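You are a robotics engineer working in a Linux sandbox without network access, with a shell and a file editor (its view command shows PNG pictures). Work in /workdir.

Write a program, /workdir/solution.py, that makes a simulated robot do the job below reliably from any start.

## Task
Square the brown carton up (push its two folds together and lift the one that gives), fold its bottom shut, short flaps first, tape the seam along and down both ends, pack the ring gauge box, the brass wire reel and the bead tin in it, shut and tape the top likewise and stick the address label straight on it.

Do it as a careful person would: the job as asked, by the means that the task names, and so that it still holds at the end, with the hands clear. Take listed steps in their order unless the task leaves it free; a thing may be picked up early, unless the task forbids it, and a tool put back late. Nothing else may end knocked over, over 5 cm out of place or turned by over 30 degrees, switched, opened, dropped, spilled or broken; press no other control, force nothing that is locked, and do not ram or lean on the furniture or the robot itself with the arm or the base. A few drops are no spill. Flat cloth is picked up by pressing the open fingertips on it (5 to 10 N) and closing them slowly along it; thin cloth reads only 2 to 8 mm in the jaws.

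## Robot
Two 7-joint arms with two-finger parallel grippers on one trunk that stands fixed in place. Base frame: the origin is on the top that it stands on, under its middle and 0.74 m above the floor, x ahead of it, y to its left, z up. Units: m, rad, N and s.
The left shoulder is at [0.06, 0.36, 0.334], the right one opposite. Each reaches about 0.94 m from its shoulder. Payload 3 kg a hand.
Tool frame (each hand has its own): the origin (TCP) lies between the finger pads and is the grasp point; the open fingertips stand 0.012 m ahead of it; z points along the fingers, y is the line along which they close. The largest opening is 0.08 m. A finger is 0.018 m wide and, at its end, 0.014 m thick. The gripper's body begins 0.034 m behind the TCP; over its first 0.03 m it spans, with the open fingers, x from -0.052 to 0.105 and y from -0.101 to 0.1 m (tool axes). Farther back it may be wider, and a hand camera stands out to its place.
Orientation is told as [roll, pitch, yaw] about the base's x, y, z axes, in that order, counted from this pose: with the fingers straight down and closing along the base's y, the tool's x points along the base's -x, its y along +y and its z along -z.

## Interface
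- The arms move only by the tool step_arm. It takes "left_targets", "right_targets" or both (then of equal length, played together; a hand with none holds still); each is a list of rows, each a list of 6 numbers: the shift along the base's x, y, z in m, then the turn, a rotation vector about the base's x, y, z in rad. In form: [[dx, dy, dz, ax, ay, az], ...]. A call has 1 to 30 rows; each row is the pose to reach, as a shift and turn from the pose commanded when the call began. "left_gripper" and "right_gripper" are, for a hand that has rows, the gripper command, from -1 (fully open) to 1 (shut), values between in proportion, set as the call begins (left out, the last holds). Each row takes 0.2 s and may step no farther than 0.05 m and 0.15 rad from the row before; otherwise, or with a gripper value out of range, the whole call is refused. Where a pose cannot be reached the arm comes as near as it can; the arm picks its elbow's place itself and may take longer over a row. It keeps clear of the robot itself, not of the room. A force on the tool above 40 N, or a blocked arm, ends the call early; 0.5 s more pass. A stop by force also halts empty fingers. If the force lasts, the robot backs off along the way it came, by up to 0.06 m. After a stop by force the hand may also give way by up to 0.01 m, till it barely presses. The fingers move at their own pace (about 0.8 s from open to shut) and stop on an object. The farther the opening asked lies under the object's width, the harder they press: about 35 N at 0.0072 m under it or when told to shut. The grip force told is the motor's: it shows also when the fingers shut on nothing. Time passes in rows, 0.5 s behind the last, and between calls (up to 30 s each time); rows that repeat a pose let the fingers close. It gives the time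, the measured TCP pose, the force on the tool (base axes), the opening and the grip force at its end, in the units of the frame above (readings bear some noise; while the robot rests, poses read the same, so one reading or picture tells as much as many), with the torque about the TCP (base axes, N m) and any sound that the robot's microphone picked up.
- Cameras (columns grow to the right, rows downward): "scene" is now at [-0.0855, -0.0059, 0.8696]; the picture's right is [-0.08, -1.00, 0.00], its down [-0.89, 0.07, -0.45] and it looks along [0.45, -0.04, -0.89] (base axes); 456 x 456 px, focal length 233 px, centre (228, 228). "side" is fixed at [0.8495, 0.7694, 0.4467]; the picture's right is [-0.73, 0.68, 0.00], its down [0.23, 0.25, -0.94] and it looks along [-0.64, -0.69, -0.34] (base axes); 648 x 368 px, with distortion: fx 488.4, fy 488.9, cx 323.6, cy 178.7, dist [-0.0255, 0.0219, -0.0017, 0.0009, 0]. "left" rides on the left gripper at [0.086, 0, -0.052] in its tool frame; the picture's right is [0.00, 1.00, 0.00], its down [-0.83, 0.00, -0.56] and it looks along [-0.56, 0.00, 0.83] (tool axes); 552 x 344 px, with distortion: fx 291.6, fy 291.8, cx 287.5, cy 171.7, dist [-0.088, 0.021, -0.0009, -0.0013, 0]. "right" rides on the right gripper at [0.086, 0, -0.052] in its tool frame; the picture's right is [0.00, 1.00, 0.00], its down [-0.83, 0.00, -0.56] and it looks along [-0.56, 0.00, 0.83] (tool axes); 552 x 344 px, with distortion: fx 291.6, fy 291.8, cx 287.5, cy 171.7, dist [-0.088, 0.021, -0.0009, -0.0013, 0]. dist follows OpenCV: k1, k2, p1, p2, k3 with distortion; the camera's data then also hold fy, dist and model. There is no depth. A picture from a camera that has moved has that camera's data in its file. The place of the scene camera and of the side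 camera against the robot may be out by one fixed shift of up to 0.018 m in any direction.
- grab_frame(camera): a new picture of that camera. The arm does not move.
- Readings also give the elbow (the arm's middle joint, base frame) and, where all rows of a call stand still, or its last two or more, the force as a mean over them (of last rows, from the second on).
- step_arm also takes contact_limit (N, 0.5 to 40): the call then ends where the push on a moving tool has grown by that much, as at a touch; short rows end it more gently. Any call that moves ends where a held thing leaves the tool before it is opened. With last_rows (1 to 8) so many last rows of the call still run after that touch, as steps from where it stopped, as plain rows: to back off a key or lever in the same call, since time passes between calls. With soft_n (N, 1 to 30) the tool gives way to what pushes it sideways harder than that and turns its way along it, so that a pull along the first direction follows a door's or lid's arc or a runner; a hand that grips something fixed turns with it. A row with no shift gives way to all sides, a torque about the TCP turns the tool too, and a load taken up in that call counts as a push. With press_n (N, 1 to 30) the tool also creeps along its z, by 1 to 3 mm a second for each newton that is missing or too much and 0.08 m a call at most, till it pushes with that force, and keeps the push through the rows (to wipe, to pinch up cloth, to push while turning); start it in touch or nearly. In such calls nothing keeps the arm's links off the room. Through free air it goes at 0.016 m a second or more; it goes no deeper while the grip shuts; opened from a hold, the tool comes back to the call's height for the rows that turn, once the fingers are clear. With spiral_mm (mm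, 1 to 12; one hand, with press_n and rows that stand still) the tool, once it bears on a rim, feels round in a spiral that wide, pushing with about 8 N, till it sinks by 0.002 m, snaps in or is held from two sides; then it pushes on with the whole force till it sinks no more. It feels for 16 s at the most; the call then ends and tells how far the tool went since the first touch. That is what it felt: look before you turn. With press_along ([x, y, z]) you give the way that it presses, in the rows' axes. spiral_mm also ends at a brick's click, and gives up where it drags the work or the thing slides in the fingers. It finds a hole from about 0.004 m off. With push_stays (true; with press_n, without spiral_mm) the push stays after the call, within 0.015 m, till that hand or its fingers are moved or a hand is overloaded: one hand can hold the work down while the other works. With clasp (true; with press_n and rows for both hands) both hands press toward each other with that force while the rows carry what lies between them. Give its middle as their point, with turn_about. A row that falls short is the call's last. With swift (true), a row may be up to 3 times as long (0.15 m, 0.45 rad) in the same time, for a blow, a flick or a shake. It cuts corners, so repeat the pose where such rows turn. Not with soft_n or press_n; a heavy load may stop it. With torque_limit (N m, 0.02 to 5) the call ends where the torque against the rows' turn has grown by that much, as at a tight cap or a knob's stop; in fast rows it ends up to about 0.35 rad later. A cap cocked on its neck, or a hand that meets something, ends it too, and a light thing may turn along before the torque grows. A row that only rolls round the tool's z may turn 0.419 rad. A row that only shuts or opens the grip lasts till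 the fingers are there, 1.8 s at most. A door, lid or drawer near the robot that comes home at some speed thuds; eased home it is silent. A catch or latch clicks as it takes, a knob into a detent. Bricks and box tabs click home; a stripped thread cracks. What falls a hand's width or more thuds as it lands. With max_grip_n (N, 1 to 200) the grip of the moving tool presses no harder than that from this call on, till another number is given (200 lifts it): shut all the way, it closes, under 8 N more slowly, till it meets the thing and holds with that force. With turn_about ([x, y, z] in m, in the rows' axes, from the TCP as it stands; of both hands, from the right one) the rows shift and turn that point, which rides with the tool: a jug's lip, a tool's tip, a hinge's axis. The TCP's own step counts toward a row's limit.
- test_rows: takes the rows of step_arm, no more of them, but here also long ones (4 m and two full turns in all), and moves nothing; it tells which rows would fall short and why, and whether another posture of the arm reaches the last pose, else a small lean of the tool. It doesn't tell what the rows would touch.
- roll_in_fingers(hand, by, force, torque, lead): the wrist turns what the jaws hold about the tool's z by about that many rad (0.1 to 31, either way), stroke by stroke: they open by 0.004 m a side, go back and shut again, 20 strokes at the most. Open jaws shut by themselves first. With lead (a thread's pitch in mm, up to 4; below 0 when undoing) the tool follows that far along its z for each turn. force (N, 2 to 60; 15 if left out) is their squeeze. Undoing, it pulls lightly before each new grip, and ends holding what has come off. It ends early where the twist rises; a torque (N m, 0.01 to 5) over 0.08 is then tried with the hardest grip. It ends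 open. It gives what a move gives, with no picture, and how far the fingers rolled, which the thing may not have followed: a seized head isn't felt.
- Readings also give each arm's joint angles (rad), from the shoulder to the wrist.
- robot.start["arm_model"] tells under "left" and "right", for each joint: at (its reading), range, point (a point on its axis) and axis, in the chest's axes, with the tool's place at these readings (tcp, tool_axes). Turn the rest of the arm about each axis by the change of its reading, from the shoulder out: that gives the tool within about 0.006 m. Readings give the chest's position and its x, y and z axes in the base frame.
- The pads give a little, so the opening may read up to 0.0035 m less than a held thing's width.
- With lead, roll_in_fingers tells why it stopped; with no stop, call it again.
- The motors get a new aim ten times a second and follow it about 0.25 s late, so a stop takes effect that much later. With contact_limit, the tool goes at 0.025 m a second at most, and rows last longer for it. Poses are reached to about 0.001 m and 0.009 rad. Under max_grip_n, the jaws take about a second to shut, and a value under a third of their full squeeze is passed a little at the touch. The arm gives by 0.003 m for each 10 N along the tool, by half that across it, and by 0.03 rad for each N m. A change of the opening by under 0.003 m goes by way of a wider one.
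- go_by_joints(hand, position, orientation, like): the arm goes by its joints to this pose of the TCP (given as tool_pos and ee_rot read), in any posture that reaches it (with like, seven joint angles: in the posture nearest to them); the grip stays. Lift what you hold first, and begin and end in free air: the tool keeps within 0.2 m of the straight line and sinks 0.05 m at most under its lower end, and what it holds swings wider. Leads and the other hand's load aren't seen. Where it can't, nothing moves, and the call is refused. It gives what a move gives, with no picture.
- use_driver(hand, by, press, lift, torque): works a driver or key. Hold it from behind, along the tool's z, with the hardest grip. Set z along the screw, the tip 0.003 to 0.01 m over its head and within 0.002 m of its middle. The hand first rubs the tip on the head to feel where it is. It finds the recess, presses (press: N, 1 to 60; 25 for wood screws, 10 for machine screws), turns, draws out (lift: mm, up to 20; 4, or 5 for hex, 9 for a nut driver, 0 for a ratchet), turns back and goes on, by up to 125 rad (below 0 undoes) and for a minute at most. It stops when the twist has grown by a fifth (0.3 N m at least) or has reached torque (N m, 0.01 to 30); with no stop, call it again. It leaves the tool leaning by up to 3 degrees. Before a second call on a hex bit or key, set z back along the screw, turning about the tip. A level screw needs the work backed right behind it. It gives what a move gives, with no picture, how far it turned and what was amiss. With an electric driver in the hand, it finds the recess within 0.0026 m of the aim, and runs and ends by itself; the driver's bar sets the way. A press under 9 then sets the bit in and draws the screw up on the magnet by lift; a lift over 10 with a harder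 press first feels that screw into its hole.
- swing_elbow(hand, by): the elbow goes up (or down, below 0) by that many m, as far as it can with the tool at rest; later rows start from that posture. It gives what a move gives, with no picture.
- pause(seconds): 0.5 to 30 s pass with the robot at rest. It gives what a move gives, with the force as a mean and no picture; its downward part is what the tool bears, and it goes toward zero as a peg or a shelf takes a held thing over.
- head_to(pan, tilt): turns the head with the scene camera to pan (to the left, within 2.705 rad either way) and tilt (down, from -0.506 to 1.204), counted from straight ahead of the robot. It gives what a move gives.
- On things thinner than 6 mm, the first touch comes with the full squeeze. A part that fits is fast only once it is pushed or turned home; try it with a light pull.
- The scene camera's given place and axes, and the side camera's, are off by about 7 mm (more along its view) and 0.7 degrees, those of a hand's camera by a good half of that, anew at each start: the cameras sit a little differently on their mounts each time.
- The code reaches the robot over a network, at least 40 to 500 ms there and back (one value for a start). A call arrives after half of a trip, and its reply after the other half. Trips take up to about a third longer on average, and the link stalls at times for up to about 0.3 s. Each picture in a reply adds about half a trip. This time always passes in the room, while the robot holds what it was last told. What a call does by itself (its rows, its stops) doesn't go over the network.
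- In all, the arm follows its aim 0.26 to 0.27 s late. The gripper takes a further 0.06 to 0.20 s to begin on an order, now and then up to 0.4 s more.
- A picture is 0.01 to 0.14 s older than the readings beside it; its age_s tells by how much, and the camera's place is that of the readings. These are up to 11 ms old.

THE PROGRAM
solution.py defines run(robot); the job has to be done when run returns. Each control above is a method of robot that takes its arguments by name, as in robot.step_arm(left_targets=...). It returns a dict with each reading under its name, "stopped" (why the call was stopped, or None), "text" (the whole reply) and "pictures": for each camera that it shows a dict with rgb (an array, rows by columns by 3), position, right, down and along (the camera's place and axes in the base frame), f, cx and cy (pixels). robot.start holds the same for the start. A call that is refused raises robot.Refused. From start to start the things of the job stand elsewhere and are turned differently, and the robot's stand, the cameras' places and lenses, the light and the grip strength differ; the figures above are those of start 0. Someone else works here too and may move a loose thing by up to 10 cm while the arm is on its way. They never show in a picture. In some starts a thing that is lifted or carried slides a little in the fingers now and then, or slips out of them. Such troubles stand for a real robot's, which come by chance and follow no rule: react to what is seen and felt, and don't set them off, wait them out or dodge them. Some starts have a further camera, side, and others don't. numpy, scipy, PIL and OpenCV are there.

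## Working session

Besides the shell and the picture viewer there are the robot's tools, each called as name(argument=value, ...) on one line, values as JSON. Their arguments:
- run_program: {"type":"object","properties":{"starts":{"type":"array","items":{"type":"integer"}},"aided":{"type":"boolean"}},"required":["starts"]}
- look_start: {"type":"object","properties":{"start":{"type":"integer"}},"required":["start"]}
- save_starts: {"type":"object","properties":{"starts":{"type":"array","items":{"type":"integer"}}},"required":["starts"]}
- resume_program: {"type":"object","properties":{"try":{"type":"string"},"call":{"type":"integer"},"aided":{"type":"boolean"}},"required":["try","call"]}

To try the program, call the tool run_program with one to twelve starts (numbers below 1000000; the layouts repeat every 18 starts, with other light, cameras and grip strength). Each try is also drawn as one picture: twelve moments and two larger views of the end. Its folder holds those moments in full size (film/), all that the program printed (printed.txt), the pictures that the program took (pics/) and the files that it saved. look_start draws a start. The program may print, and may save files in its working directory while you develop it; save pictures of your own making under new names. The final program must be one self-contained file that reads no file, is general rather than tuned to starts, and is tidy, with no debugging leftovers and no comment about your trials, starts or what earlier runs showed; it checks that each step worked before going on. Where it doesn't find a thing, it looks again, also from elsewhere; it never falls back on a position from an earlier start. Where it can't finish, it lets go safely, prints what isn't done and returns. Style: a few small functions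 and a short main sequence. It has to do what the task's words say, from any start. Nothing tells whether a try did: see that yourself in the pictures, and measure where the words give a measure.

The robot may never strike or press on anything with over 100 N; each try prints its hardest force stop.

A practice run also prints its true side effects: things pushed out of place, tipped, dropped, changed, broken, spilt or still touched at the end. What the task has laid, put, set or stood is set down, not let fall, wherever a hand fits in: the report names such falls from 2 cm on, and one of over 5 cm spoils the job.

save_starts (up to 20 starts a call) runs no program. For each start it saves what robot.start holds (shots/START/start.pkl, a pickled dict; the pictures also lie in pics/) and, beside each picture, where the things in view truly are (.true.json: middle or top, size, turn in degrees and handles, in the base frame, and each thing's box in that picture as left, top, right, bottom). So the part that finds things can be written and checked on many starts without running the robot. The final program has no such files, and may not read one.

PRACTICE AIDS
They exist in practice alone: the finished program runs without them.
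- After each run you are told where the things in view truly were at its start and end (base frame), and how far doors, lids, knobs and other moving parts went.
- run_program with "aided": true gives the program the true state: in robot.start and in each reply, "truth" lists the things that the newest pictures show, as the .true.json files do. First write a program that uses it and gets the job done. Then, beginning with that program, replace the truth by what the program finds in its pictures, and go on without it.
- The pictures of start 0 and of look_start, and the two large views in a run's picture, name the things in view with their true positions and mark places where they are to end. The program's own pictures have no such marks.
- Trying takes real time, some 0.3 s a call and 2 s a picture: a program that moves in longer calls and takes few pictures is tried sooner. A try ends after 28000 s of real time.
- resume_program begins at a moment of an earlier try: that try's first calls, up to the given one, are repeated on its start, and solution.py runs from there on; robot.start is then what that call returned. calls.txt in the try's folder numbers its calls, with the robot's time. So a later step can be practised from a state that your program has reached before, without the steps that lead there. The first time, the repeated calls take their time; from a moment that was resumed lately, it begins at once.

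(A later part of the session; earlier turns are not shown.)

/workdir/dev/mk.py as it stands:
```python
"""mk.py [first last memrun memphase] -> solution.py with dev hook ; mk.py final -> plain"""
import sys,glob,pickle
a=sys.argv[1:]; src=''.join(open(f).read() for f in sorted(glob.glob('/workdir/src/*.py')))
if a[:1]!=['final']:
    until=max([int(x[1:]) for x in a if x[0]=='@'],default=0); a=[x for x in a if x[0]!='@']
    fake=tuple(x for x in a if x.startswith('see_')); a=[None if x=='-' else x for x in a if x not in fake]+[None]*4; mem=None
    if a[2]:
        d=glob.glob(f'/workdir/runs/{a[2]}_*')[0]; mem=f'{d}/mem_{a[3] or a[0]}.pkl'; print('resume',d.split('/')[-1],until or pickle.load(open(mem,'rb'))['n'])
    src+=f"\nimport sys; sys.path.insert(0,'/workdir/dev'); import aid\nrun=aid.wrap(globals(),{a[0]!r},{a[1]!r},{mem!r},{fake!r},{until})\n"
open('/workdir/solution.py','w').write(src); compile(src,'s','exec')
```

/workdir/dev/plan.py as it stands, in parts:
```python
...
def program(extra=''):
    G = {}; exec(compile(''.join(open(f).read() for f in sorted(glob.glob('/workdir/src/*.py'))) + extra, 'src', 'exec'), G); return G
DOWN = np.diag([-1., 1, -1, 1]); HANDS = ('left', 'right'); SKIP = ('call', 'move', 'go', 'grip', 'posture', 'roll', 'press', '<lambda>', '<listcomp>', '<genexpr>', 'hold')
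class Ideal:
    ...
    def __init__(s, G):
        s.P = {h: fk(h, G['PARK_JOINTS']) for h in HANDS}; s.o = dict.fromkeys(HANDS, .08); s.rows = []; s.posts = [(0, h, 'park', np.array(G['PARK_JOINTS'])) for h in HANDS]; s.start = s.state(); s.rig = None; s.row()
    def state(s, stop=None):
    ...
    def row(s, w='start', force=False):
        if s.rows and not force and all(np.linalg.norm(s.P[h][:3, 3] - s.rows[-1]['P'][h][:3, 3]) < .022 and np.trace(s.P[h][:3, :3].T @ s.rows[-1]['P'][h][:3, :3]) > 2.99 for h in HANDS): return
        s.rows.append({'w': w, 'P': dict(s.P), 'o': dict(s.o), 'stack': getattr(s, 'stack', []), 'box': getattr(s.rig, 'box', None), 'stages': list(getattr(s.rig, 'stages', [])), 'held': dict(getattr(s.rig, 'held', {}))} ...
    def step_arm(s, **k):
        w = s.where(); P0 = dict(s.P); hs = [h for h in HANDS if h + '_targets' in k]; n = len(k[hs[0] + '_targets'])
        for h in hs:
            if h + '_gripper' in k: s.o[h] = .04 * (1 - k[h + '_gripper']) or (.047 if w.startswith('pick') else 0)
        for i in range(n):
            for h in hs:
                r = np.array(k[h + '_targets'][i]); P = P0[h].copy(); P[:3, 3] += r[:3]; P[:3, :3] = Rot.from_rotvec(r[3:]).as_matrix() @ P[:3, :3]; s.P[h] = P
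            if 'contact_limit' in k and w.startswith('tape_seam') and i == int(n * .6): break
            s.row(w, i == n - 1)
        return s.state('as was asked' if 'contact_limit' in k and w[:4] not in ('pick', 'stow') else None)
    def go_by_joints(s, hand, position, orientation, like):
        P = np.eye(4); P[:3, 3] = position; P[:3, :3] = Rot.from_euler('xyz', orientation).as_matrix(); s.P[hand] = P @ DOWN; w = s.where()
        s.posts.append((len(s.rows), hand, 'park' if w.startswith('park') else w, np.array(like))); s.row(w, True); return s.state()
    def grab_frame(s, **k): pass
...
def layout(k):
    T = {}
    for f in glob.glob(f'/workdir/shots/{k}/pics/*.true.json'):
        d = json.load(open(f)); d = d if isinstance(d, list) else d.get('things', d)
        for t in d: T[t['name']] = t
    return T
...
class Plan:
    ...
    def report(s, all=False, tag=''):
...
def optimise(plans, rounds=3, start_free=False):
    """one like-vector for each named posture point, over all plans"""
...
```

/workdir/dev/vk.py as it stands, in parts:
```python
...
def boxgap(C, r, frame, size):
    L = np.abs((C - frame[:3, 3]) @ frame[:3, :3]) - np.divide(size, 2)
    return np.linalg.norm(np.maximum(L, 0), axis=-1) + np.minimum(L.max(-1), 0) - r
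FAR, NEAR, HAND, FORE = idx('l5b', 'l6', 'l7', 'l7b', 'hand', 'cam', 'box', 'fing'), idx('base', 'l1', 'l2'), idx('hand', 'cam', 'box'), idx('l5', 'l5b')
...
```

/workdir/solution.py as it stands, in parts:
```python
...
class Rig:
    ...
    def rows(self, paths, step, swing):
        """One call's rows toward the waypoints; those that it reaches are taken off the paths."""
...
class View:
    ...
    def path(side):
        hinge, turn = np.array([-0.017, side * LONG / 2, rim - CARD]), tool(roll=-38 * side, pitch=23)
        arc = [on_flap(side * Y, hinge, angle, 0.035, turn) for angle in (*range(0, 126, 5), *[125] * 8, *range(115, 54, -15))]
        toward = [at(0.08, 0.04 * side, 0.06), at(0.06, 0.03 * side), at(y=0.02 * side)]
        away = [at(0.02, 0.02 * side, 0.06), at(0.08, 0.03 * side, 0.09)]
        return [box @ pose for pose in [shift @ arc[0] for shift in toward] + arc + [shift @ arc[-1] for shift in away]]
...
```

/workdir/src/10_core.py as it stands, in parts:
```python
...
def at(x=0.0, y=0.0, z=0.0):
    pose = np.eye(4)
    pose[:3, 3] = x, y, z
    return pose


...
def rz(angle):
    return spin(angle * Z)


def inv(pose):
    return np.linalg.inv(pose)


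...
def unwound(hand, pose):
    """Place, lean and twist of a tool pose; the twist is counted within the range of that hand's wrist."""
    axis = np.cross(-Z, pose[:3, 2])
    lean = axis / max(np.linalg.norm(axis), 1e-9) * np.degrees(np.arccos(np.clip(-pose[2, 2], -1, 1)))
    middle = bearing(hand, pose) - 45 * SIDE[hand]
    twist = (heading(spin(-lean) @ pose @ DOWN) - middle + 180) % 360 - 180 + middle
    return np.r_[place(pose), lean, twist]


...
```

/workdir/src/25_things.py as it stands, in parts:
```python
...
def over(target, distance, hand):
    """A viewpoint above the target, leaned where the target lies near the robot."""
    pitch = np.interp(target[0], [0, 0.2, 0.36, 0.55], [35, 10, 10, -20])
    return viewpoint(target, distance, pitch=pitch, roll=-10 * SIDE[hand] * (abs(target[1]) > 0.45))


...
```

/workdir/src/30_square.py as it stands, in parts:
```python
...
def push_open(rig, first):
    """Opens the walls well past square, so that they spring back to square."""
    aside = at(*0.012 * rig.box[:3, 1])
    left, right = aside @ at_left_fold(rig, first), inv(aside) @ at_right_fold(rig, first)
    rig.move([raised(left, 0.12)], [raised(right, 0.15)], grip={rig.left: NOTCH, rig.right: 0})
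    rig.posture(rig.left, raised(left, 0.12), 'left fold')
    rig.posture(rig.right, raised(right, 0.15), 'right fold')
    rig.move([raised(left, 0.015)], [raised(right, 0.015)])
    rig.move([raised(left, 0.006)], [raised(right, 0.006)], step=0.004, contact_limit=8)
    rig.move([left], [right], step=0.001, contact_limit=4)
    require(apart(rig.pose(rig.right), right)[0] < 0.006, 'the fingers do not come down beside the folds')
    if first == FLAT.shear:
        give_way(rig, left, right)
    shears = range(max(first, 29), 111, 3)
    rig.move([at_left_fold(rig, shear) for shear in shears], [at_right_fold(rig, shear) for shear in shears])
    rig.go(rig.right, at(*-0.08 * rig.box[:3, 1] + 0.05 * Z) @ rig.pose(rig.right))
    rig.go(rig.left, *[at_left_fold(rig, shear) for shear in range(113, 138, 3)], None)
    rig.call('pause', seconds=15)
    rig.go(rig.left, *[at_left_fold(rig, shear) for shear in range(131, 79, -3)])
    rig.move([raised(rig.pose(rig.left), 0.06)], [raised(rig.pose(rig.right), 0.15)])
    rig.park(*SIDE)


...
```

```bash
cd /workdir/dev; python - <<'E'
s=open('plan.py').read()
s=s.replace("G['PARK_JOINTS']","G['POSTURES']['park'][0]").replace("SKIP = ('call', 'move',","SKIP = ('call', 'follow', 'move',")
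s=s.replace("'park' if w.startswith('park') else w, np.array(like))","s.purpose, np.array(like))")
s=s.replace("'held': dict(getattr(s.rig, 'held', {}))","'held': dict(getattr(s.rig, 'held', {})), 'things': dict(getattr(s.rig, 'things', {}))")
s=s.replace("'contact_limit' in k and w[:4] not in ('pick', 'stow')","'contact_limit' in k and w[:4] not in ('pick', 'stow', 'push')")
open('plan.py','w').write(s)
open('scen.py','w').write('''"""scen.py LAYOUTS phases [-o] [-a] [=frozen] [spot=x,y,yaw] [bed=x,y,yaw] [lean=a]: checks (or optimises) the postures"""
from plan import *
EDGE={11:(.372,0),12:(.372,0),16:(.372,0),13:(.322,0),3:(.75,0),4:(.75,8),5:(.344,43)}
GUN={0:(0.0675,0.559,10),2:(0.062,0.641,-10),6:(0.016,0.56,10),11:(0.037,0.641,-9.5),12:(0.016,0.56,10),16:(0.037,0.641,-9.5),13:(-0.04,0.595,1),3:(0.28,-0.51,180),4:(0.28,-0.51,177),5:(-0.38,0.34,43)}
def record(k, phases, G=None, over={}):
    G = G or program(); at, rz = G['at'], G['rz']; f = Ideal(G); f.rig = rig = G['Rig'](f); T = layout(k); fr = lambda n: at(*T[n]['centre']) @ rz(T[n]['yaw'])
    G['Rig'].view = lambda s, h: None
    if not hasattr(G['Rig'], 'p0'): G['Rig'].p0 = G['Rig'].posture
    def posture(s, h, pose, purpose): f.purpose = purpose; s.p0(h, pose, purpose)
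    G['Rig'].posture = posture
    g = GUN.get(k, GUN[0]); known = {'tape gun': at(*g[:2], .029) @ rz(g[2]), 'address label': fr('address label') @ rz(-90), **{n: fr(n) for n in G['ITEMS']}}
    known['tray'] = at(*np.mean([known[n][:2, 3] for n in G['ITEMS']], axis=0), .012) @ rz(T['bead tin']['yaw']); c = T.get('brown carton', {'centre': [.25, .135], 'yaw': 90} if k != 3 else {'centre': [.096, -.185], 'yaw': -90})
    known['flat carton'] = at(*c['centre'][:2]) @ rz(c['yaw'] - 90)
    if k in (3, 4): known['leaflet'] = at(*T['carton leaflet']['centre'][:2]) @ rz(T['carton leaflet']['yaw'] - 90)
    rig.things = dict(known)
    def glance(rig, view, name, reach=0):
        if name in G['ITEMS']: rig.things[name] = rig.things['tray'] @ np.linalg.inv(known['tray']) @ known[name]
        return True
    G.update(require=lambda c, m: None, glance=glance, fit=lambda v, m, guess, *a: (guess, 1.0), tape_shows=lambda *a: True); G.setdefault('is_packed0', G['is_packed']); G.setdefault('stow0', G['stow'])
    G['is_packed'] = lambda rig, n: G['is_packed0'](rig, n) and 'right' in rig.taken and rig.held.get('last') == n
    G['stow'] = lambda rig, n: (G['stow0'](rig, n), rig.held.update(last=n))
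    G['recognise'] = lambda rig, v, st: st[0] if st[0][1:3] == (90, 90) else st[-1]; G['attempt'] = lambda rig, f, *a: f(rig) or True
    d, yaw = EDGE.get(k, (.422, 0)); E = rz(yaw) @ at(d); G['settle'](rig, E)
    for n, v in over.items():
        if n in ('spot', 'bed'): setattr(rig, n, at(*v[:2]) @ rz(v[2]))
        elif n == 'lean': rig.lean = v[0]
        else: rig.things[n] = at(*v[:2], known[n][2, 3]) @ rz(v[2])
    S, L, U, R = G['Standing'], G['Lying'], G['UPSIDE_DOWN'], G['UPRIGHT']
    first = {'square': G['FLAT'], 'stand': L(90), 'shut': S(U, 0, 0, 0), 'lay': S(U, 90, 90, 90, True), 'stand2': L(90, True), 'splay': S(R, 0, 0, 0), 'pack': S(R, G['SPLAY'], 0, 0), 'shut2': S(R, G['SPLAY'], 0, 0)}
    steps = G['STEPS']; steps = {x.__name__.split('_')[0] + ('2' if x in steps[:i] else ''): x for i, x in enumerate(steps)}
    for p in (list(steps)[1:] if phases == ['all'] else phases):
        rig.stages = [first.get(p, S(R, 90, 90, 90, True))]; rig.box = rig.bed if len(rig.stages[0]) == 2 else rig.spot; steps[p](rig)
    feeder = known['address label'] @ at(-.026, 0, -.0375); LOW = np.r_[MOV, HAND]
    def env(r, h, C):
        def gap(frame, size, i=MOV): return boxgap(C[:, i], RAD[i], frame, size).min(1)
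        st = set(r['stack']); g = [gap(E @ at(-1, 0, -.05), (2, 3, .1)), gap(feeder, (.12, .12, .075), MOV if 'take_label' in st else LOW)]
        g.append(gap(r['things']['tray'] @ at(z=.005), (.15, .15, .035)))
        if k in (3, 4):
            g.append(gap(E @ at(.5, 0, .5), (1, 3, 3), LOW)); g.append(gap(at(0, -1.5, .5), (3, 1, 3), LOW))
            g.append(gap(r['things']['leaflet'] @ G['BOARD'], (.325, .42, .004), MOV if 'carry_leaflet' in st else LOW))
        if r['stages'] and {'pack', 'shut_and_tape'} & st:
            H = r['stages'][0].rim + (.075 if 'tape_seam' not in st else 0); g.append(.015 + gap(r['box'] @ at(z=H / 2), (.16, .22, H)))
        return np.min(g, 0)
    return f, env
def overrides(): return {a.split('=')[0].replace('_', ' '): [float(x) for x in a.split('=')[1].split(',')] for a in sys.argv[1:] if '=' in a[1:]}
if __name__ == '__main__':
    ks = sys.argv[1].split(','); plans = []
    for k in ks:
        f, env = record(int(k), sys.argv[2].split(','), over=overrides()); plans.append(Plan(f.rows, f.posts, env, '-o' not in sys.argv))
    if '-o' in sys.argv:
        out = optimise(plans, start_free=True)
        for key, like in out.items(): print(*key, like.tolist())
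        if '-w' in sys.argv:
            import re; s = open('/workdir/src/10_core.py').read(); P = program()['POSTURES']
            for (name, h), like in out.items():
                v = list(P[name]); v[f.rig.left != 'left'] = [float(x) + 0 for x in like]; s = re.sub(rf"    '{name}': \\(.*", f"    '{name}': {tuple(v)},".replace('-0.0,', '0.0,'), s)
            open('/workdir/src/10_core.py', 'w').write(s)
    for k, p in zip(ks, plans): print(k, 'total %.1f' % p.report('-a' in sys.argv, k))
''')
E
time python scen.py 0,13 square,stand -o -w; time python scen.py 0,13 shut,lay,stand2,splay,pack,shut2,stick
```

```text
Traceback (most recent call last):
  File "/workdir/dev/scen.py", line 49, in <module>
    f, env = record(int(k), sys.argv[2].split(','), over=overrides()); plans.append(Plan(f.rows, f.posts, env, '-o' not in sys.argv))
                                                                                    ~~~~^^^^^^^^^^^^^^^^^^^^^^^^^^^^^^^^^^^^^^^^^^^^
  File "/workdir/dev/plan.py", line 62, in __init__
    s.S += [Stretch(rows, p[0], t1, h, p[2], p[3], env, only) for p, t1 in zip(ps, [p[0] for p in ps[1:]] + [len(rows)]) if t1 > p[0]]
            ~~~~~~~^^^^^^^^^^^^^^^^^^^^^^^^^^^^^^^^^^^^^^^^^^
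  File "/workdir/dev/plan.py", line 53, in __init__
    s.m = {'lim': np.minimum(s.Q - LO, HI - s.Q).min(-1), 'sv': sv, 'err': -err, 'own': pair(C, FAR, C, NEAR), 'fore': pair(C, HAND, C, FORE), 'pole': pole(C), 'env': np.stack([env(r, h, C[:, i]) for i, r in enumerate(R)], 1)}
                                                                                                                                                                                 ~~~^^^^^^^^^^^^^^^
  File "/workdir/dev/scen.py", line 37, in env
    g.append(gap(r['things']['tray'] @ at(z=.005), (.15, .15, .035)))
                 ~~~~~~~~~~~^^^^^^^^
KeyError: 'tray'

real	0m0.543s
user	0m0.610s
sys	0m0.055s
Traceback (most recent call last):
  File "/workdir/dev/scen.py", line 49, in <module>
    f, env = record(int(k), sys.argv[2].split(','), over=overrides()); plans.append(Plan(f.rows, f.posts, env, '-o' not in sys.argv))
                                                                                    ~~~~^^^^^^^^^^^^^^^^^^^^^^^^^^^^^^^^^^^^^^^^^^^^
  File "/workdir/dev/plan.py", line 62, in __init__
    s.S += [Stretch(rows, p[0], t1, h, p[2], p[3], env, only) for p, t1 in zip(ps, [p[0] for p in ps[1:]] + [len(rows)]) if t1 > p[0]]
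            ~~~~~~~^^^^^^^^^^^^^^^^^^^^^^^^^^^^^^^^^^^^^^^^^^
  File "/workdir/dev/plan.py", line 53, in __init__
    s.m = {'lim': np.minimum(s.Q - LO, HI - s.Q).min(-1), 'sv': sv, 'err': -err, 'own': pair(C, FAR, C, NEAR), 'fore': pair(C, HAND, C, FORE), 'pole': pole(C), 'env': np.stack([env(r, h, C[:, i]) for i, r in enumerate(R)], 1)}
                                                                                                                                                                                 ~~~^^^^^^^^^^^^^^^
  File "/workdir/dev/scen.py", line 37, in env
    g.append(gap(r['things']['tray'] @ at(z=.005), (.15, .15, .035)))
                 ~~~~~~~~~~~^^^^^^^^
KeyError: 'tray'

real	0m1.104s
user	0m1.262s
sys	0m0.048s
```

```bash
cd /workdir/dev; sed -i "s/    rig.things = dict(known)/    rig.things = dict(known); f.rows[0]['things'] = dict(known)/" scen.py; time python scen.py 0,13 square,stand -o -w; time python scen.py 0,13 shut,lay,stand2,splay,pack,shut2,stick
```

```text
left fold left [-0.1, -0.2, -0.0, 2.8, 0.1, 1.0, -0.4]
right fold right [-0.6, 1.3, 1.6, 2.5, -1.4, 1.4, 0.6]
upper flap right [0.3, 0.8, 0.2, 1.6, 0.9, 2.0, -0.9]
0 right fold R [-0.6 1.3 1.6 2.5 -1.4 1.4 0.6] lim4=-0.100@push_open:678 own=0.006@push_open:678 jump=2.9
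0 park R [-0.0 -0.4 0.0 2.5 0.0 1.0 -0.0] jump=3.2
0 total 4.4
13 park R [-0.1 -0.4 0.1 2.5 0.0 1.0 -0.0] arms=0.044@slide:620
13 park L [-0.0 -0.4 0.0 2.5 0.0 1.0 -0.0] arms=0.044@slide:620
13 right fold R [-0.6 1.3 1.6 2.6 -1.4 1.4 0.6] lim4=-0.123@push_open:678 own=0.001@push_open:678 jump=2.9
13 park R [-0.0 -0.4 0.0 2.5 0.0 1.0 -0.0] jump=3.2
13 total 6.3
0 park L [-0.0 -0.4 0.0 2.5 0.0 1.0 -0.0] jump=3.4
0 taping L [-1.2 0.5 1.1 2.0 -0.5 1.4 -0.2] lim7=-0.348@tape_seam:839 sv=0.011@tape_seam:838 arms=0.030@tape_seam:852
0 beside the gun R [-0.1 -0.5 1.2 2.5 0.6 0.9 0.9] pole=-0.033@hold_back_flap:864 arms=0.030@tape_seam:852
0 left end L [-0.5 1.2 0.7 1.4 0.3 2.4 -0.6] lim4=0.069@lay_down:924 err=-0.010@lay_down:923
0 park L [-0.0 -0.4 0.0 2.5 0.0 1.0 -0.0] jump=3.7
0 park R [-0.0 -0.4 0.0 2.5 0.0 1.0 -0.0] env=-0.046@stow:1040
0 park L [-0.0 -0.4 0.0 2.5 0.0 1.0 -0.0] jump=3.4
0 taping L [-1.2 0.5 1.1 2.0 -0.5 1.4 -0.2] lim7=-0.355@tape_seam:843 arms=0.043@tape_seam:852
0 beside the gun R [-0.4 -0.4 1.6 2.5 0.7 0.7 0.9] pole=-0.054@hold_back_flap:864 arms=0.043@tape_seam:852
0 total 59.7
13 park L [-0.1 -0.4 0.1 2.5 0.0 1.0 -0.0] lim4=0.015@fold_short_flaps:746
13 front flap L [-0.9 1.1 1.8 2.0 -0.5 1.9 -2.1] jump=2.5
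13 park L [-0.0 -0.4 0.0 2.5 0.0 1.0 -0.0] lim4=0.035@close_in:546 jump=3.3
13 taping L [-1.2 0.5 1.1 2.0 -0.5 1.4 -0.2] lim7=-0.298@tape_seam:843
13 beside the gun R [0.1 -0.6 1.2 2.6 0.7 0.9 1.0] pole=-0.007@hold_back_flap:864
13 gun back L [0.0 0.3 -0.3 2.0 -0.0 1.3 -0.6] lim4=0.036@put_down:802 jump=2.4
13 left end L [-0.6 1.1 0.7 1.7 0.2 2.3 -0.7] lim4=0.041@lay_down:924
13 park L [-0.0 -0.4 0.0 2.5 0.0 1.0 -0.0] jump=3.7
13 park R [-0.0 -0.4 0.0 2.5 0.0 1.0 -0.0] env=-0.046@stow:1040
13 park L [-0.0 -0.4 0.0 2.5 0.0 1.0 -0.0] lim4=0.008@fold_short_flaps:746
13 back flap R [0.8 -0.3 0.7 2.7 0.7 0.6 -0.5] sv=0.042@fold_long_flaps:776 arms=-0.067@tape_seam:839
13 park L [-0.0 -0.4 0.0 2.5 0.0 1.0 -0.0] lim4=0.035@close_in:546 jump=3.4
13 taping L [-1.2 0.5 1.1 2.0 -0.5 1.4 -0.2] lim7=-0.297@tape_seam:843 sv=0.034@tape_seam:838 arms=-0.067@tape_seam:839
13 beside the gun R [-0.1 -0.4 1.5 2.6 0.7 0.7 1.0] pole=-0.023@tape_seam:856 arms=-0.043@tape_seam:852
13 gun back L [0.0 0.3 -0.3 2.0 -0.0 1.3 -0.6] lim4=0.036@put_down:802 jump=3.6
13 total 80.5
real	0m1.908s
user	0m1.986s
sys	0m0.124s

real	0m4.732s
user	0m4.862s
sys	0m0.068s
```

```bash
cd /workdir; python dev/mk.py; for n in 678 620 838 839 843 852 923 924 746 546 802; do echo $n: $(sed -n ${n}p solution.py | cut -c1-150); done; cat > /tmp/t1.py <<'E'
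import sys; sys.path.insert(0,'/workdir/dev')
from scen import *
G=program(); f,env=record(0,['shut'],G); p=Plan(f.rows,f.posts,env,True)
st=[s for s in p.S if s.name=='taping'][0]
for i,t in enumerate(range(st.t0,st.t0+50,2)): print(f.rows[t]['w'],G['unwound']('left',f.rows[t]['P']['left']),st.Q[st.i,2*i])
E
python /tmp/t1.py
```

```text
678: rig.move([raised(rig.pose(rig.left), 0.06)], [raised(rig.pose(rig.right), 0.15)])
620: rig.go(hand, raised(thing @ touch, 0.15), raised(thing @ touch, 0.02), grip=OPEN)
838: rig.go(rig.left, gun(0.2, top + 0.02, -10), gun(0.175, top - 0.04, -42), gun(0.145, top - 0.058, -48))
839: require(not rig.go(rig.left, gun(0.1, top - 0.058, -48), step=0.002, contact_limit=3), 'the roller does not meet the carton')
843: rig.go(rig.left, *[gun(near + 0.013 NOTES.md dev pics runs shots solution.py src start0 cos(a), top + 0.015 NOTES.md dev pics runs shots solution.py src start0 sin(a), min(a / 6 - 48, -36)) for a in range(10, 111, 20)], step=0.004)
852: y, z = roll([(y, z, 73)] NOTES.md dev pics runs shots solution.py src start0 15 + [(y, top - 0.064, 73)], Y, 9)
923: move([raised(box, 0.02), *turning, raised(lying, 0.009)], half_span, clasp=True, press_n=10, step=0.02, swing=5)
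924: move([raised(lying, 0.001)], half_span, step=0.002)
746: rig.move(path(1), path(-1), grip=0)
546: rig.go(hand, *path, grip=opening)
802: rig.go(hand, beyond(hand, grip, 0.05, 0.1), beyond(hand, grip, 0.01, 0.03), raised(grip, 0.015))
fetch_gun:795 [  0.55   0.5    0.22   0.    25.    -0.   -20.  ] [-1.22  0.51  1.09  1.95 -0.49  1.44 -0.25]
fetch_gun:796 [  0.55   0.5    0.23  -0.    25.     0.   -34.29] [-1.28  0.51  1.16  1.97 -0.49  1.46 -0.48]
fetch_gun:796 [  0.54   0.49   0.24  -0.    25.     0.   -48.57] [-1.33  0.52  1.24  1.98 -0.5   1.49 -0.71]
fetch_gun:796 [  0.54   0.49   0.25  -0.    25.     0.   -62.86] [-1.39  0.54  1.31  1.98 -0.52  1.52 -0.93]
fetch_gun:796 [  0.53   0.48   0.26  -0.    25.     0.   -77.14] [-1.45  0.57  1.39  1.99 -0.54  1.55 -1.15]
fetch_gun:796 [  0.53   0.48   0.27  -0.    25.     0.   -91.43] [-1.49  0.61  1.46  2.   -0.56  1.59 -1.36]
fetch_gun:796 [   0.52    0.47    0.28   -0.     25.      0.   -105.71] [-1.53  0.66  1.53  2.   -0.59  1.63 -1.57]
fetch_gun:796 [   0.52    0.47    0.29   -0.     25.      0.   -120.  ] [-1.55  0.72  1.6   2.   -0.62  1.68 -1.78]
fetch_gun:796 [   0.51    0.46    0.3    -0.     25.      0.   -134.29] [-1.57  0.78  1.65  2.   -0.65  1.73 -1.98]
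fetch_gun:796 [   0.51    0.46    0.31   -0.     25.      0.   -148.57] [-1.58  0.84  1.71  2.   -0.67  1.78 -2.19]
fetch_gun:796 [   0.5     0.45    0.32    0.     25.     -0.   -162.86] [-1.57  0.9   1.75  2.   -0.7   1.84 -2.39]
tape_seam:838 [   0.47    0.44    0.34    1.68   32.97   -0.   -175.68] [-1.55  0.91  1.79  2.   -0.64  1.99 -2.54]
tape_seam:838 [   0.41    0.42    0.36    5.03   48.92   -0.   -187.03] [-1.52  0.91  1.79  2.03 -0.48  2.22 -2.61]
tape_seam:838 [   0.34    0.39    0.37    8.39   64.86   -0.   -198.38] [-1.52  0.91  1.77  2.12 -0.27  2.37 -2.63]
tape_seam:838 [   0.34    0.39    0.37    7.76   65.14   -0.   -184.26] [-1.55  0.81  1.75  2.13 -0.27  2.34 -2.5 ]
tape_seam:838 [   0.34    0.4     0.36    7.14   65.41   -0.   -170.14] [-1.58  0.7   1.73  2.14 -0.26  2.3  -2.37]
tape_seam:838 [   0.34    0.4     0.36    6.51   65.68   -0.   -156.02] [-1.6   0.59  1.72  2.15 -0.25  2.27 -2.23]
tape_seam:838 [   0.34    0.4     0.35    5.88   65.95   -0.   -141.9 ] [-1.63  0.48  1.7   2.16 -0.24  2.23 -2.09]
tape_seam:838 [   0.35    0.4     0.35    5.26   66.22   -0.   -127.78] [-1.65  0.37  1.68  2.17 -0.22  2.2  -1.95]
tape_seam:838 [   0.35    0.41    0.34    4.63   66.5    -0.   -113.66] [-1.66  0.26  1.66  2.17 -0.2   2.17 -1.81]
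tape_seam:838 [  0.35   0.41   0.34   4.    66.77  -0.   -99.54] [-1.67  0.15  1.63  2.18 -0.17  2.14 -1.67]
tape_seam:838 [  0.35   0.41   0.33   3.37  67.04  -0.   -85.41] [-1.57  0.05  1.51  2.19 -0.15  2.12 -1.51]
tape_seam:838 [  0.35   0.41   0.33   2.75  67.31  -0.   -71.29] [-1.48  0.09  1.41  2.19 -0.16  2.12 -1.24]
tape_seam:838 [  0.35   0.42   0.32   2.12  67.58  -0.   -57.17] [-1.41  0.12  1.34  2.19 -0.16  2.11 -0.98]
tape_seam:838 [  0.35   0.42   0.32   1.49  67.85  -0.   -43.05] [-1.36  0.14  1.28  2.19 -0.17  2.11 -0.73]
```

```bash
cd /workdir; sed -i "s/middle = bearing(hand, pose) - 45 \* SIDE\[hand\]/middle = bearing(hand, backed(pose, 0.2)) - 70 * SIDE[hand]/" src/10_core.py
sed -i "s/rig.go(rig.right, at(\*-0.08 \* rig.box\[:3, 1\] + 0.05 \* Z) @ rig.pose(rig.right))/rig.go(rig.right, rig.box @ tool(0.02, -0.2, 0.08, roll=20, yaw=90), rig.box @ tool(0.12, -0.27, 0.2, yaw=45))/; s/    rig.move(\[raised(rig.pose(rig.left), 0.06)\], \[raised(rig.pose(rig.right), 0.15)\])/    rig.go(rig.left, raised(rig.pose(rig.left), 0.06))/" src/30_square.py
cd dev; python scen.py 0,13 square,stand -o -w;  python scen.py 0,13 shut,lay,stand2,splay,pack,shut2,stick
```

```text
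left fold left [-0.1, -0.2, -0.0, 2.8, 0.1, 1.0, -0.4]
right fold right [-0.6, 1.1, 1.6, 2.6, -1.3, 1.2, 0.6]
upper flap right [0.3, 0.8, 0.2, 1.6, 0.9, 2.0, -0.9]
0 right fold R [-0.6 1.1 1.6 2.6 -1.3 1.2 0.6] jump=2.6
0 park R [-0.0 -0.4 0.0 2.5 0.0 1.0 -0.0] jump=3.2
0 total 0.3
13 park R [-0.1 -0.4 0.1 2.5 0.0 1.0 -0.0] arms=0.044@slide:620
13 park L [-0.0 -0.4 0.0 2.5 0.0 1.0 -0.0] arms=0.044@slide:620
13 right fold R [-0.6 1.1 1.6 2.6 -1.3 1.2 0.6] jump=2.7
13 park R [-0.0 -0.4 0.0 2.5 0.0 1.0 -0.0] jump=3.2
13 total 1.7
0 park L [-0.0 -0.4 0.0 2.5 0.0 1.0 -0.0] jump=3.4
0 taping L [-1.2 0.5 1.1 2.0 -0.5 1.4 -0.2] arms=0.031@tape_seam:852
0 beside the gun R [-0.1 -0.5 1.2 2.5 0.6 0.9 0.9] pole=-0.033@hold_back_flap:864 arms=0.031@tape_seam:852
0 left end L [-0.5 1.2 0.7 1.4 0.3 2.4 -0.6] lim4=0.069@lay_down:924 err=-0.010@lay_down:923
0 park L [-0.0 -0.4 0.0 2.5 0.0 1.0 -0.0] jump=3.7
0 park R [-0.0 -0.4 0.0 2.5 0.0 1.0 -0.0] env=-0.046@stow:1040
0 park L [-0.0 -0.4 0.0 2.5 0.0 1.0 -0.0] jump=3.4
0 taping L [-1.2 0.5 1.1 2.0 -0.5 1.4 -0.2] arms=0.042@tape_seam:852
0 beside the gun R [-0.4 -0.4 1.6 2.5 0.7 0.7 0.9] pole=-0.054@hold_back_flap:864 arms=0.042@tape_seam:852
0 total 35.6
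13 park L [-0.1 -0.4 0.1 2.5 0.0 1.0 -0.0] lim4=0.015@fold_short_flaps:746
13 front flap L [-0.9 1.1 1.8 2.0 -0.5 1.9 -2.1] jump=2.5
13 park L [-0.0 -0.4 0.0 2.5 0.0 1.0 -0.0] lim4=0.035@close_in:546 jump=3.3
13 beside the gun R [0.1 -0.6 1.2 2.6 0.7 0.9 1.0] pole=-0.007@hold_back_flap:864
13 gun back L [0.0 0.3 -0.3 2.0 -0.0 1.3 -0.6] lim4=0.036@put_down:802
13 left end L [-0.6 1.1 0.7 1.7 0.2 2.3 -0.7] lim4=0.041@lay_down:924
13 park L [-0.0 -0.4 0.0 2.5 0.0 1.0 -0.0] jump=3.7
13 park R [-0.0 -0.4 0.0 2.5 0.0 1.0 -0.0] env=-0.046@stow:1040
13 park L [-0.0 -0.4 0.0 2.5 0.0 1.0 -0.0] lim4=0.008@fold_short_flaps:746
13 back flap R [0.8 -0.3 0.7 2.7 0.7 0.6 -0.5] sv=0.042@fold_long_flaps:776
13 park L [-0.0 -0.4 0.0 2.5 0.0 1.0 -0.0] lim4=0.035@close_in:546 jump=3.4
13 beside the gun R [-0.1 -0.4 1.5 2.6 0.7 0.7 1.0] pole=-0.023@tape_seam:856
13 gun back L [0.0 0.3 -0.3 2.0 -0.0 1.3 -0.6] lim4=0.036@put_down:802
13 total 30.9
```

```bash
cd /workdir; wc -l src/*.py; cat src/10_core.py
```

```text
  275 src/10_core.py
  124 src/20_sight.py
  201 src/25_things.py
  115 src/30_square.py
  181 src/40_shut.py
   62 src/50_turn.py
  105 src/60_pack.py
   43 src/70_label.py
   44 src/90_main.py
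 1150 total
"""Squares a flat carton up, shuts and tapes its bottom, packs it, shuts and tapes its top and labels it.

Poses are 4 x 4 matrices in the base frame; lengths are in m and angles in degrees.
"""
from collections import namedtuple

import cv2
import numpy as np
from scipy.spatial.transform import Rotation

LONG, WIDE, WALL, FLAP, CARD, TAPE = 0.21, 0.15, 0.101, 0.075, 0.004, 0.048
FLAP_TIP = WALL / 2 + FLAP
UPSIDE_DOWN, UPRIGHT = FLAP + WALL + 0.001, CARD + WALL
SPLAY = -76
X, Y, Z = np.eye(3)
DOWN = np.diag([-1.0, 1.0, -1.0, 1.0])
SIDE = {'left': 1, 'right': -1}
SHOULDER = {'left': np.array([0.06, 0.36, 0.334]), 'right': np.array([0.06, -0.36, 0.334])}
ITEMS = {'ring gauge box': (0.085, 0.045, 0.03), 'bead tin': (0.047, 0.047, 0.028), 'brass wire reel': (0.05, 0.05, 0.026)}
OPEN = 0.08

# The stages of the carton. Lying on a long wall: how far its walls are opened.
# Standing: the height of its upper creases, and how far its front, back and short flaps are folded in.
Lying = namedtuple('Lying', 'shear taped', defaults=[False])
Standing = namedtuple('Standing', 'rim front back short taped', defaults=[False])
FLAT = Lying(2)


class Trouble(Exception):
    """A step did not work."""


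def require(condition, message):
    if not condition:
        raise Trouble(message)


# ---------------------------------------------------------------- geometry

def sin(angle):
    return np.sin(np.radians(angle))


def cos(angle):
    return np.cos(np.radians(angle))


def at(x=0.0, y=0.0, z=0.0):
    pose = np.eye(4)
    pose[:3, 3] = x, y, z
    return pose


def spin(vector):
    """The turn by a rotation vector given in degrees."""
    pose = np.eye(4)
    pose[:3, :3] = Rotation.from_rotvec(np.radians(vector)).as_matrix()
    return pose


def rx(angle):
    return spin(angle * X)


def ry(angle):
    return spin(angle * Y)


def rz(angle):
    return spin(angle * Z)


def inv(pose):
    return np.linalg.inv(pose)


def place(pose):
    return pose[:3, 3]


def heading(pose):
    return np.degrees(np.arctan2(pose[1, 0], pose[0, 0]))


def apart(a, b):
    """Distance and angle between two poses."""
    turn = Rotation.from_matrix(a[:3, :3].T @ b[:3, :3]).magnitude()
    return np.linalg.norm(place(a) - place(b)), np.degrees(turn)


def tool(x=0.0, y=0.0, z=0.0, roll=0, pitch=0, yaw=0):
    """Fingers down, twisted by yaw, then leaned with the wrist toward +x (pitch) and toward -y (roll)."""
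    return at(x, y, z) @ rx(roll) @ ry(pitch) @ rz(yaw) @ DOWN


def raised(pose, height):
    return at(z=height) @ pose


def backed(pose, distance):
    return pose @ at(z=-distance)


def bearing(hand, pose):
    x, y, _ = place(pose) - SHOULDER[hand]
    return np.degrees(np.arctan2(y, x))


def beyond(hand, pose, distance, height):
    """The pose, raised and shifted away from that arm's base."""
    angle = bearing(hand, pose)
    return at(distance * cos(angle), distance * sin(angle), height) @ pose


def touching(point, normal, turn, opening=0.0):
    """The tool pose, turned as given, whose fingertips touch a plane at that point."""
    side = np.clip(-6 * turn[:3, :3].T @ normal, -1, 1)
    return at(*point) @ turn @ at(-0.009 * side[0], -(0.014 + opening / 2) * side[1], -0.012)


def unwound(hand, pose):
    """Place, lean and twist of a tool pose; the twist is counted within the range of that hand's wrist."""
    axis = np.cross(-Z, pose[:3, 2])
    lean = axis / max(np.linalg.norm(axis), 1e-9) * np.degrees(np.arccos(np.clip(-pose[2, 2], -1, 1)))
    middle = bearing(hand, backed(pose, 0.2)) - 70 * SIDE[hand]
    twist = (heading(spin(-lean) @ pose @ DOWN) - middle + 180) % 360 - 180 + middle
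    return np.r_[place(pose), lean, twist]


def wound(vector):
    return at(*vector[:3]) @ spin(vector[3:6]) @ rz(vector[6]) @ DOWN


# ---------------------------------------------------------------- the robot

PARKED = {hand: tool(0.48, 0.36 * side, 0.33) for hand, side in SIDE.items()}

# Joint angles from which each job keeps clear of the joints' limits and of the other arm,
# with the carton's front turned away from the robot and turned toward it.
POSTURES = {
    'park': ([-0.06, -0.38, 0.06, 2.48, 0.02, 1.05, -0.02], [-0.06, -0.38, 0.06, 2.48, 0.02, 1.05, -0.02]),
    'left fold': ([-0.1, -0.2, 0.0, 2.8, 0.1, 1.0, -0.4], [0, 0, 0, 2, 0, 1, 0]),
    'right fold': ([-0.6, 1.1, 1.6, 2.6, -1.3, 1.2, 0.6], [0, 0, 0, 2, 0, 1, 0]),
    'upper flap': ([0.3, 0.8, 0.2, 1.6, 0.9, 2.0, -0.9], [0, 0, 0, 2, 0, 1, 0]),
    'front flap': ([-0.4, 1.2, 1.1, 1.4, -0.4, 2.2, -2.3], [0, 0, 0, 2, 0, 1, 0]),
    'short flaps': ([1.0, 0.1, 0.2, 2.3, -0.2, 0.8, 1.6], [0, 0, 0, 2, 0, 1, 0]),
    'back flap': ([0.7, -0.35, 0.7, 2.6, 0.6, 0.8, -0.4], [0, 0, 0, 2, 0, 1, 0]),
    'taping': ([-1.2, 0.55, 1.1, 2.0, -0.5, 1.4, -0.3], [0, 0, 0, 2, 0, 1, 0]),
    'beside the gun': ([0.1, -0.5, 1.3, 2.5, 0.6, 0.9, 0.9], [0, 0, 0, 2, 0, 1, 0]),
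    'gun back': ([0, 0.3, -0.3, 1.9, 0, 1.4, -0.8], [0, 0, 0, 2, 0, 1, 0]),
    'left end': ([-0.5, 1.3, 0.7, 1.6, 0.2, 2.3, -0.7], [0, 0, 0, 2, 0, 1, 0]),
    'right end': ([0.5, 1.3, 0.0, 1.2, 1.1, 2.5, -0.8], [0, 0, 0, 2, 0, 1, 0]),
}


class Rig:
    """The robot, moved by absolute poses; left and right name the hands that work at these ends of the carton."""

    def __init__(self, robot):
        self.robot = robot
        self.state = robot.start
        self.correction = dict.fromkeys(SIDE, np.eye(4))
        self.left, self.right = SIDE
        self.stages = [FLAT]
        self.things = {}
        self.homes = {}
        self.held = {}
        self.taken = {}
        self.packed = set()

    def call(self, control, **arguments):
        self.state = getattr(self.robot, control)(**arguments)

    def pose(self, hand):
        turn = Rotation.from_euler('xyz', self.state[hand + '_ee_rot']).as_rotvec()
        return at(*self.state[hand + '_tool_pos']) @ spin(np.degrees(turn)) @ DOWN

    def force(self, hand):
        return np.array(self.state[hand + '_contact_force'])

    def opening(self, hand):
        return self.state[hand + '_opening']

    def aim(self, hand):
        """The commanded pose: the measured one without what the arm gives under its load."""
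        pose, force = self.pose(hand), self.force(hand)
        give = 0.00015 * (force + pose[:3, 2] * (force @ pose[:3, 2]))
        return at(*(place(pose) - give)) @ spin(-1.7 * np.array(self.state[hand + '_torque'])) @ at(*-place(pose)) @ pose

    def rows(self, paths, step, swing):
        """One call's rows toward the waypoints; those that it reaches are taken off the paths."""
        start = {hand: self.aim(hand) for hand in paths}
        last = {hand: unwound(hand, start[hand]) for hand in paths}
        rows = {hand: [] for hand in paths}
        count = 0
        while all(paths.values()):
            way = {hand: 0 * last[hand] if path[0] is None else unwound(hand, path[0]) - last[hand]
                   for hand, path in paths.items()}
            parts = 1 + int(max(max(np.linalg.norm(w[:3]) / step, (np.linalg.norm(w[3:6]) + abs(w[6])) / swing)
                                for w in way.values()))
            for _ in range(parts):
                ahead = {hand: wound(last[hand] + way[hand] / parts) for hand in paths}
                if count == 30 or any(apart(ahead[hand], start[hand])[1] > 160 for hand in paths):
                    return rows, last
                count += 1
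                for hand in paths:
                    last[hand] = last[hand] + way[hand] / parts
                    turn = Rotation.from_matrix(ahead[hand][:3, :3] @ start[hand][:3, :3].T).as_rotvec()
                    rows[hand].append(np.r_[place(ahead[hand]) - place(start[hand]), turn].tolist())
            for path in paths.values():
                path.pop(0)
        return rows, last

    def follow(self, paths, grip=None, step=0.04, swing=7.5, **options):
        """Moves the hands through their waypoints (None holds still for a row); False if a touch ended it."""
        longest = max(map(len, paths.values()))
        paths = {hand: [*path] + [None] * (longest - len(path)) for hand, path in paths.items()}
        if grip is not None:
            openings = grip if isinstance(grip, dict) else dict.fromkeys(paths, grip)
            options.update({hand + '_gripper': 1 - 2 * opening / OPEN for hand, opening in openings.items()})
        while all(paths.values()):
            rows, ends = self.rows(paths, step, swing)
            self.call('step_arm', **{hand + '_targets': rows[hand] for hand in rows}, **options)
            if self.state['stopped']:
                for hand in paths:
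                    if 'left the tool' in self.state['stopped'] and f'{hand} hand' in self.state['stopped']:
                        self.held.pop(hand, None)
                require('as was asked' in self.state['stopped'], 'a move was ' + self.state['stopped'])
                return False
            for hand in paths:
                distance, angle = apart(self.pose(hand), wound(ends[hand]))
                require('press_n' in options or (distance < 0.012 and angle < 5), f'the {hand} hand fell short')
        return True

    def move(self, left, right, **options):
        return self.follow({self.left: left, self.right: right}, **options)

    def go(self, hand, *path, **options):
        return self.follow({hand: path}, **options)

    def grip(self, hand, opening, **options):
        self.go(hand, *[None] * 5, grip=opening, **options)
        return self.opening(hand)

    def press(self, hand, force):
        """Presses down, and keeps pressing until that hand is moved."""
        height = self.pose(hand)[2, 3]
        self.go(hand, *[None] * 8, press_n=force, press_along=[0, 0, -1], push_stays=True)
        require(self.pose(hand)[2, 3] > height - 0.025, f'the {hand} hand finds nothing to press on')

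    def posture(self, hand, pose, purpose):
        """Goes to a pose nearby in the arm's posture for that purpose, in stages if need be."""
        joints = POSTURES[purpose][self.left != 'left']
        angles = Rotation.from_matrix((pose @ DOWN)[:3, :3]).as_euler('xyz')
        start = np.array(self.state[hand + '_joint angles'])
        for part in (1, 0.3, 0.5, 0.75, 1):
            try:
                self.call('go_by_joints', hand=hand, position=place(pose).tolist(), orientation=angles.tolist(),
                          like=(start + part * (joints - start)).tolist())
            except self.robot.Refused:
                continue
            if part == 1:
                return
        self.go(hand, pose)

    def park(self, *hands):
        self.follow({hand: [PARKED[hand]] for hand in hands}, grip=OPEN)
        for hand in hands:
            if np.abs(np.subtract(self.state[hand + '_joint angles'], POSTURES['park'][0])).max() > 0.25:
                self.posture(hand, PARKED[hand], 'park')

    def view(self, hand):
        return View(self.robot.grab_frame(camera=hand)['pictures'][hand], self.correction[hand])
```

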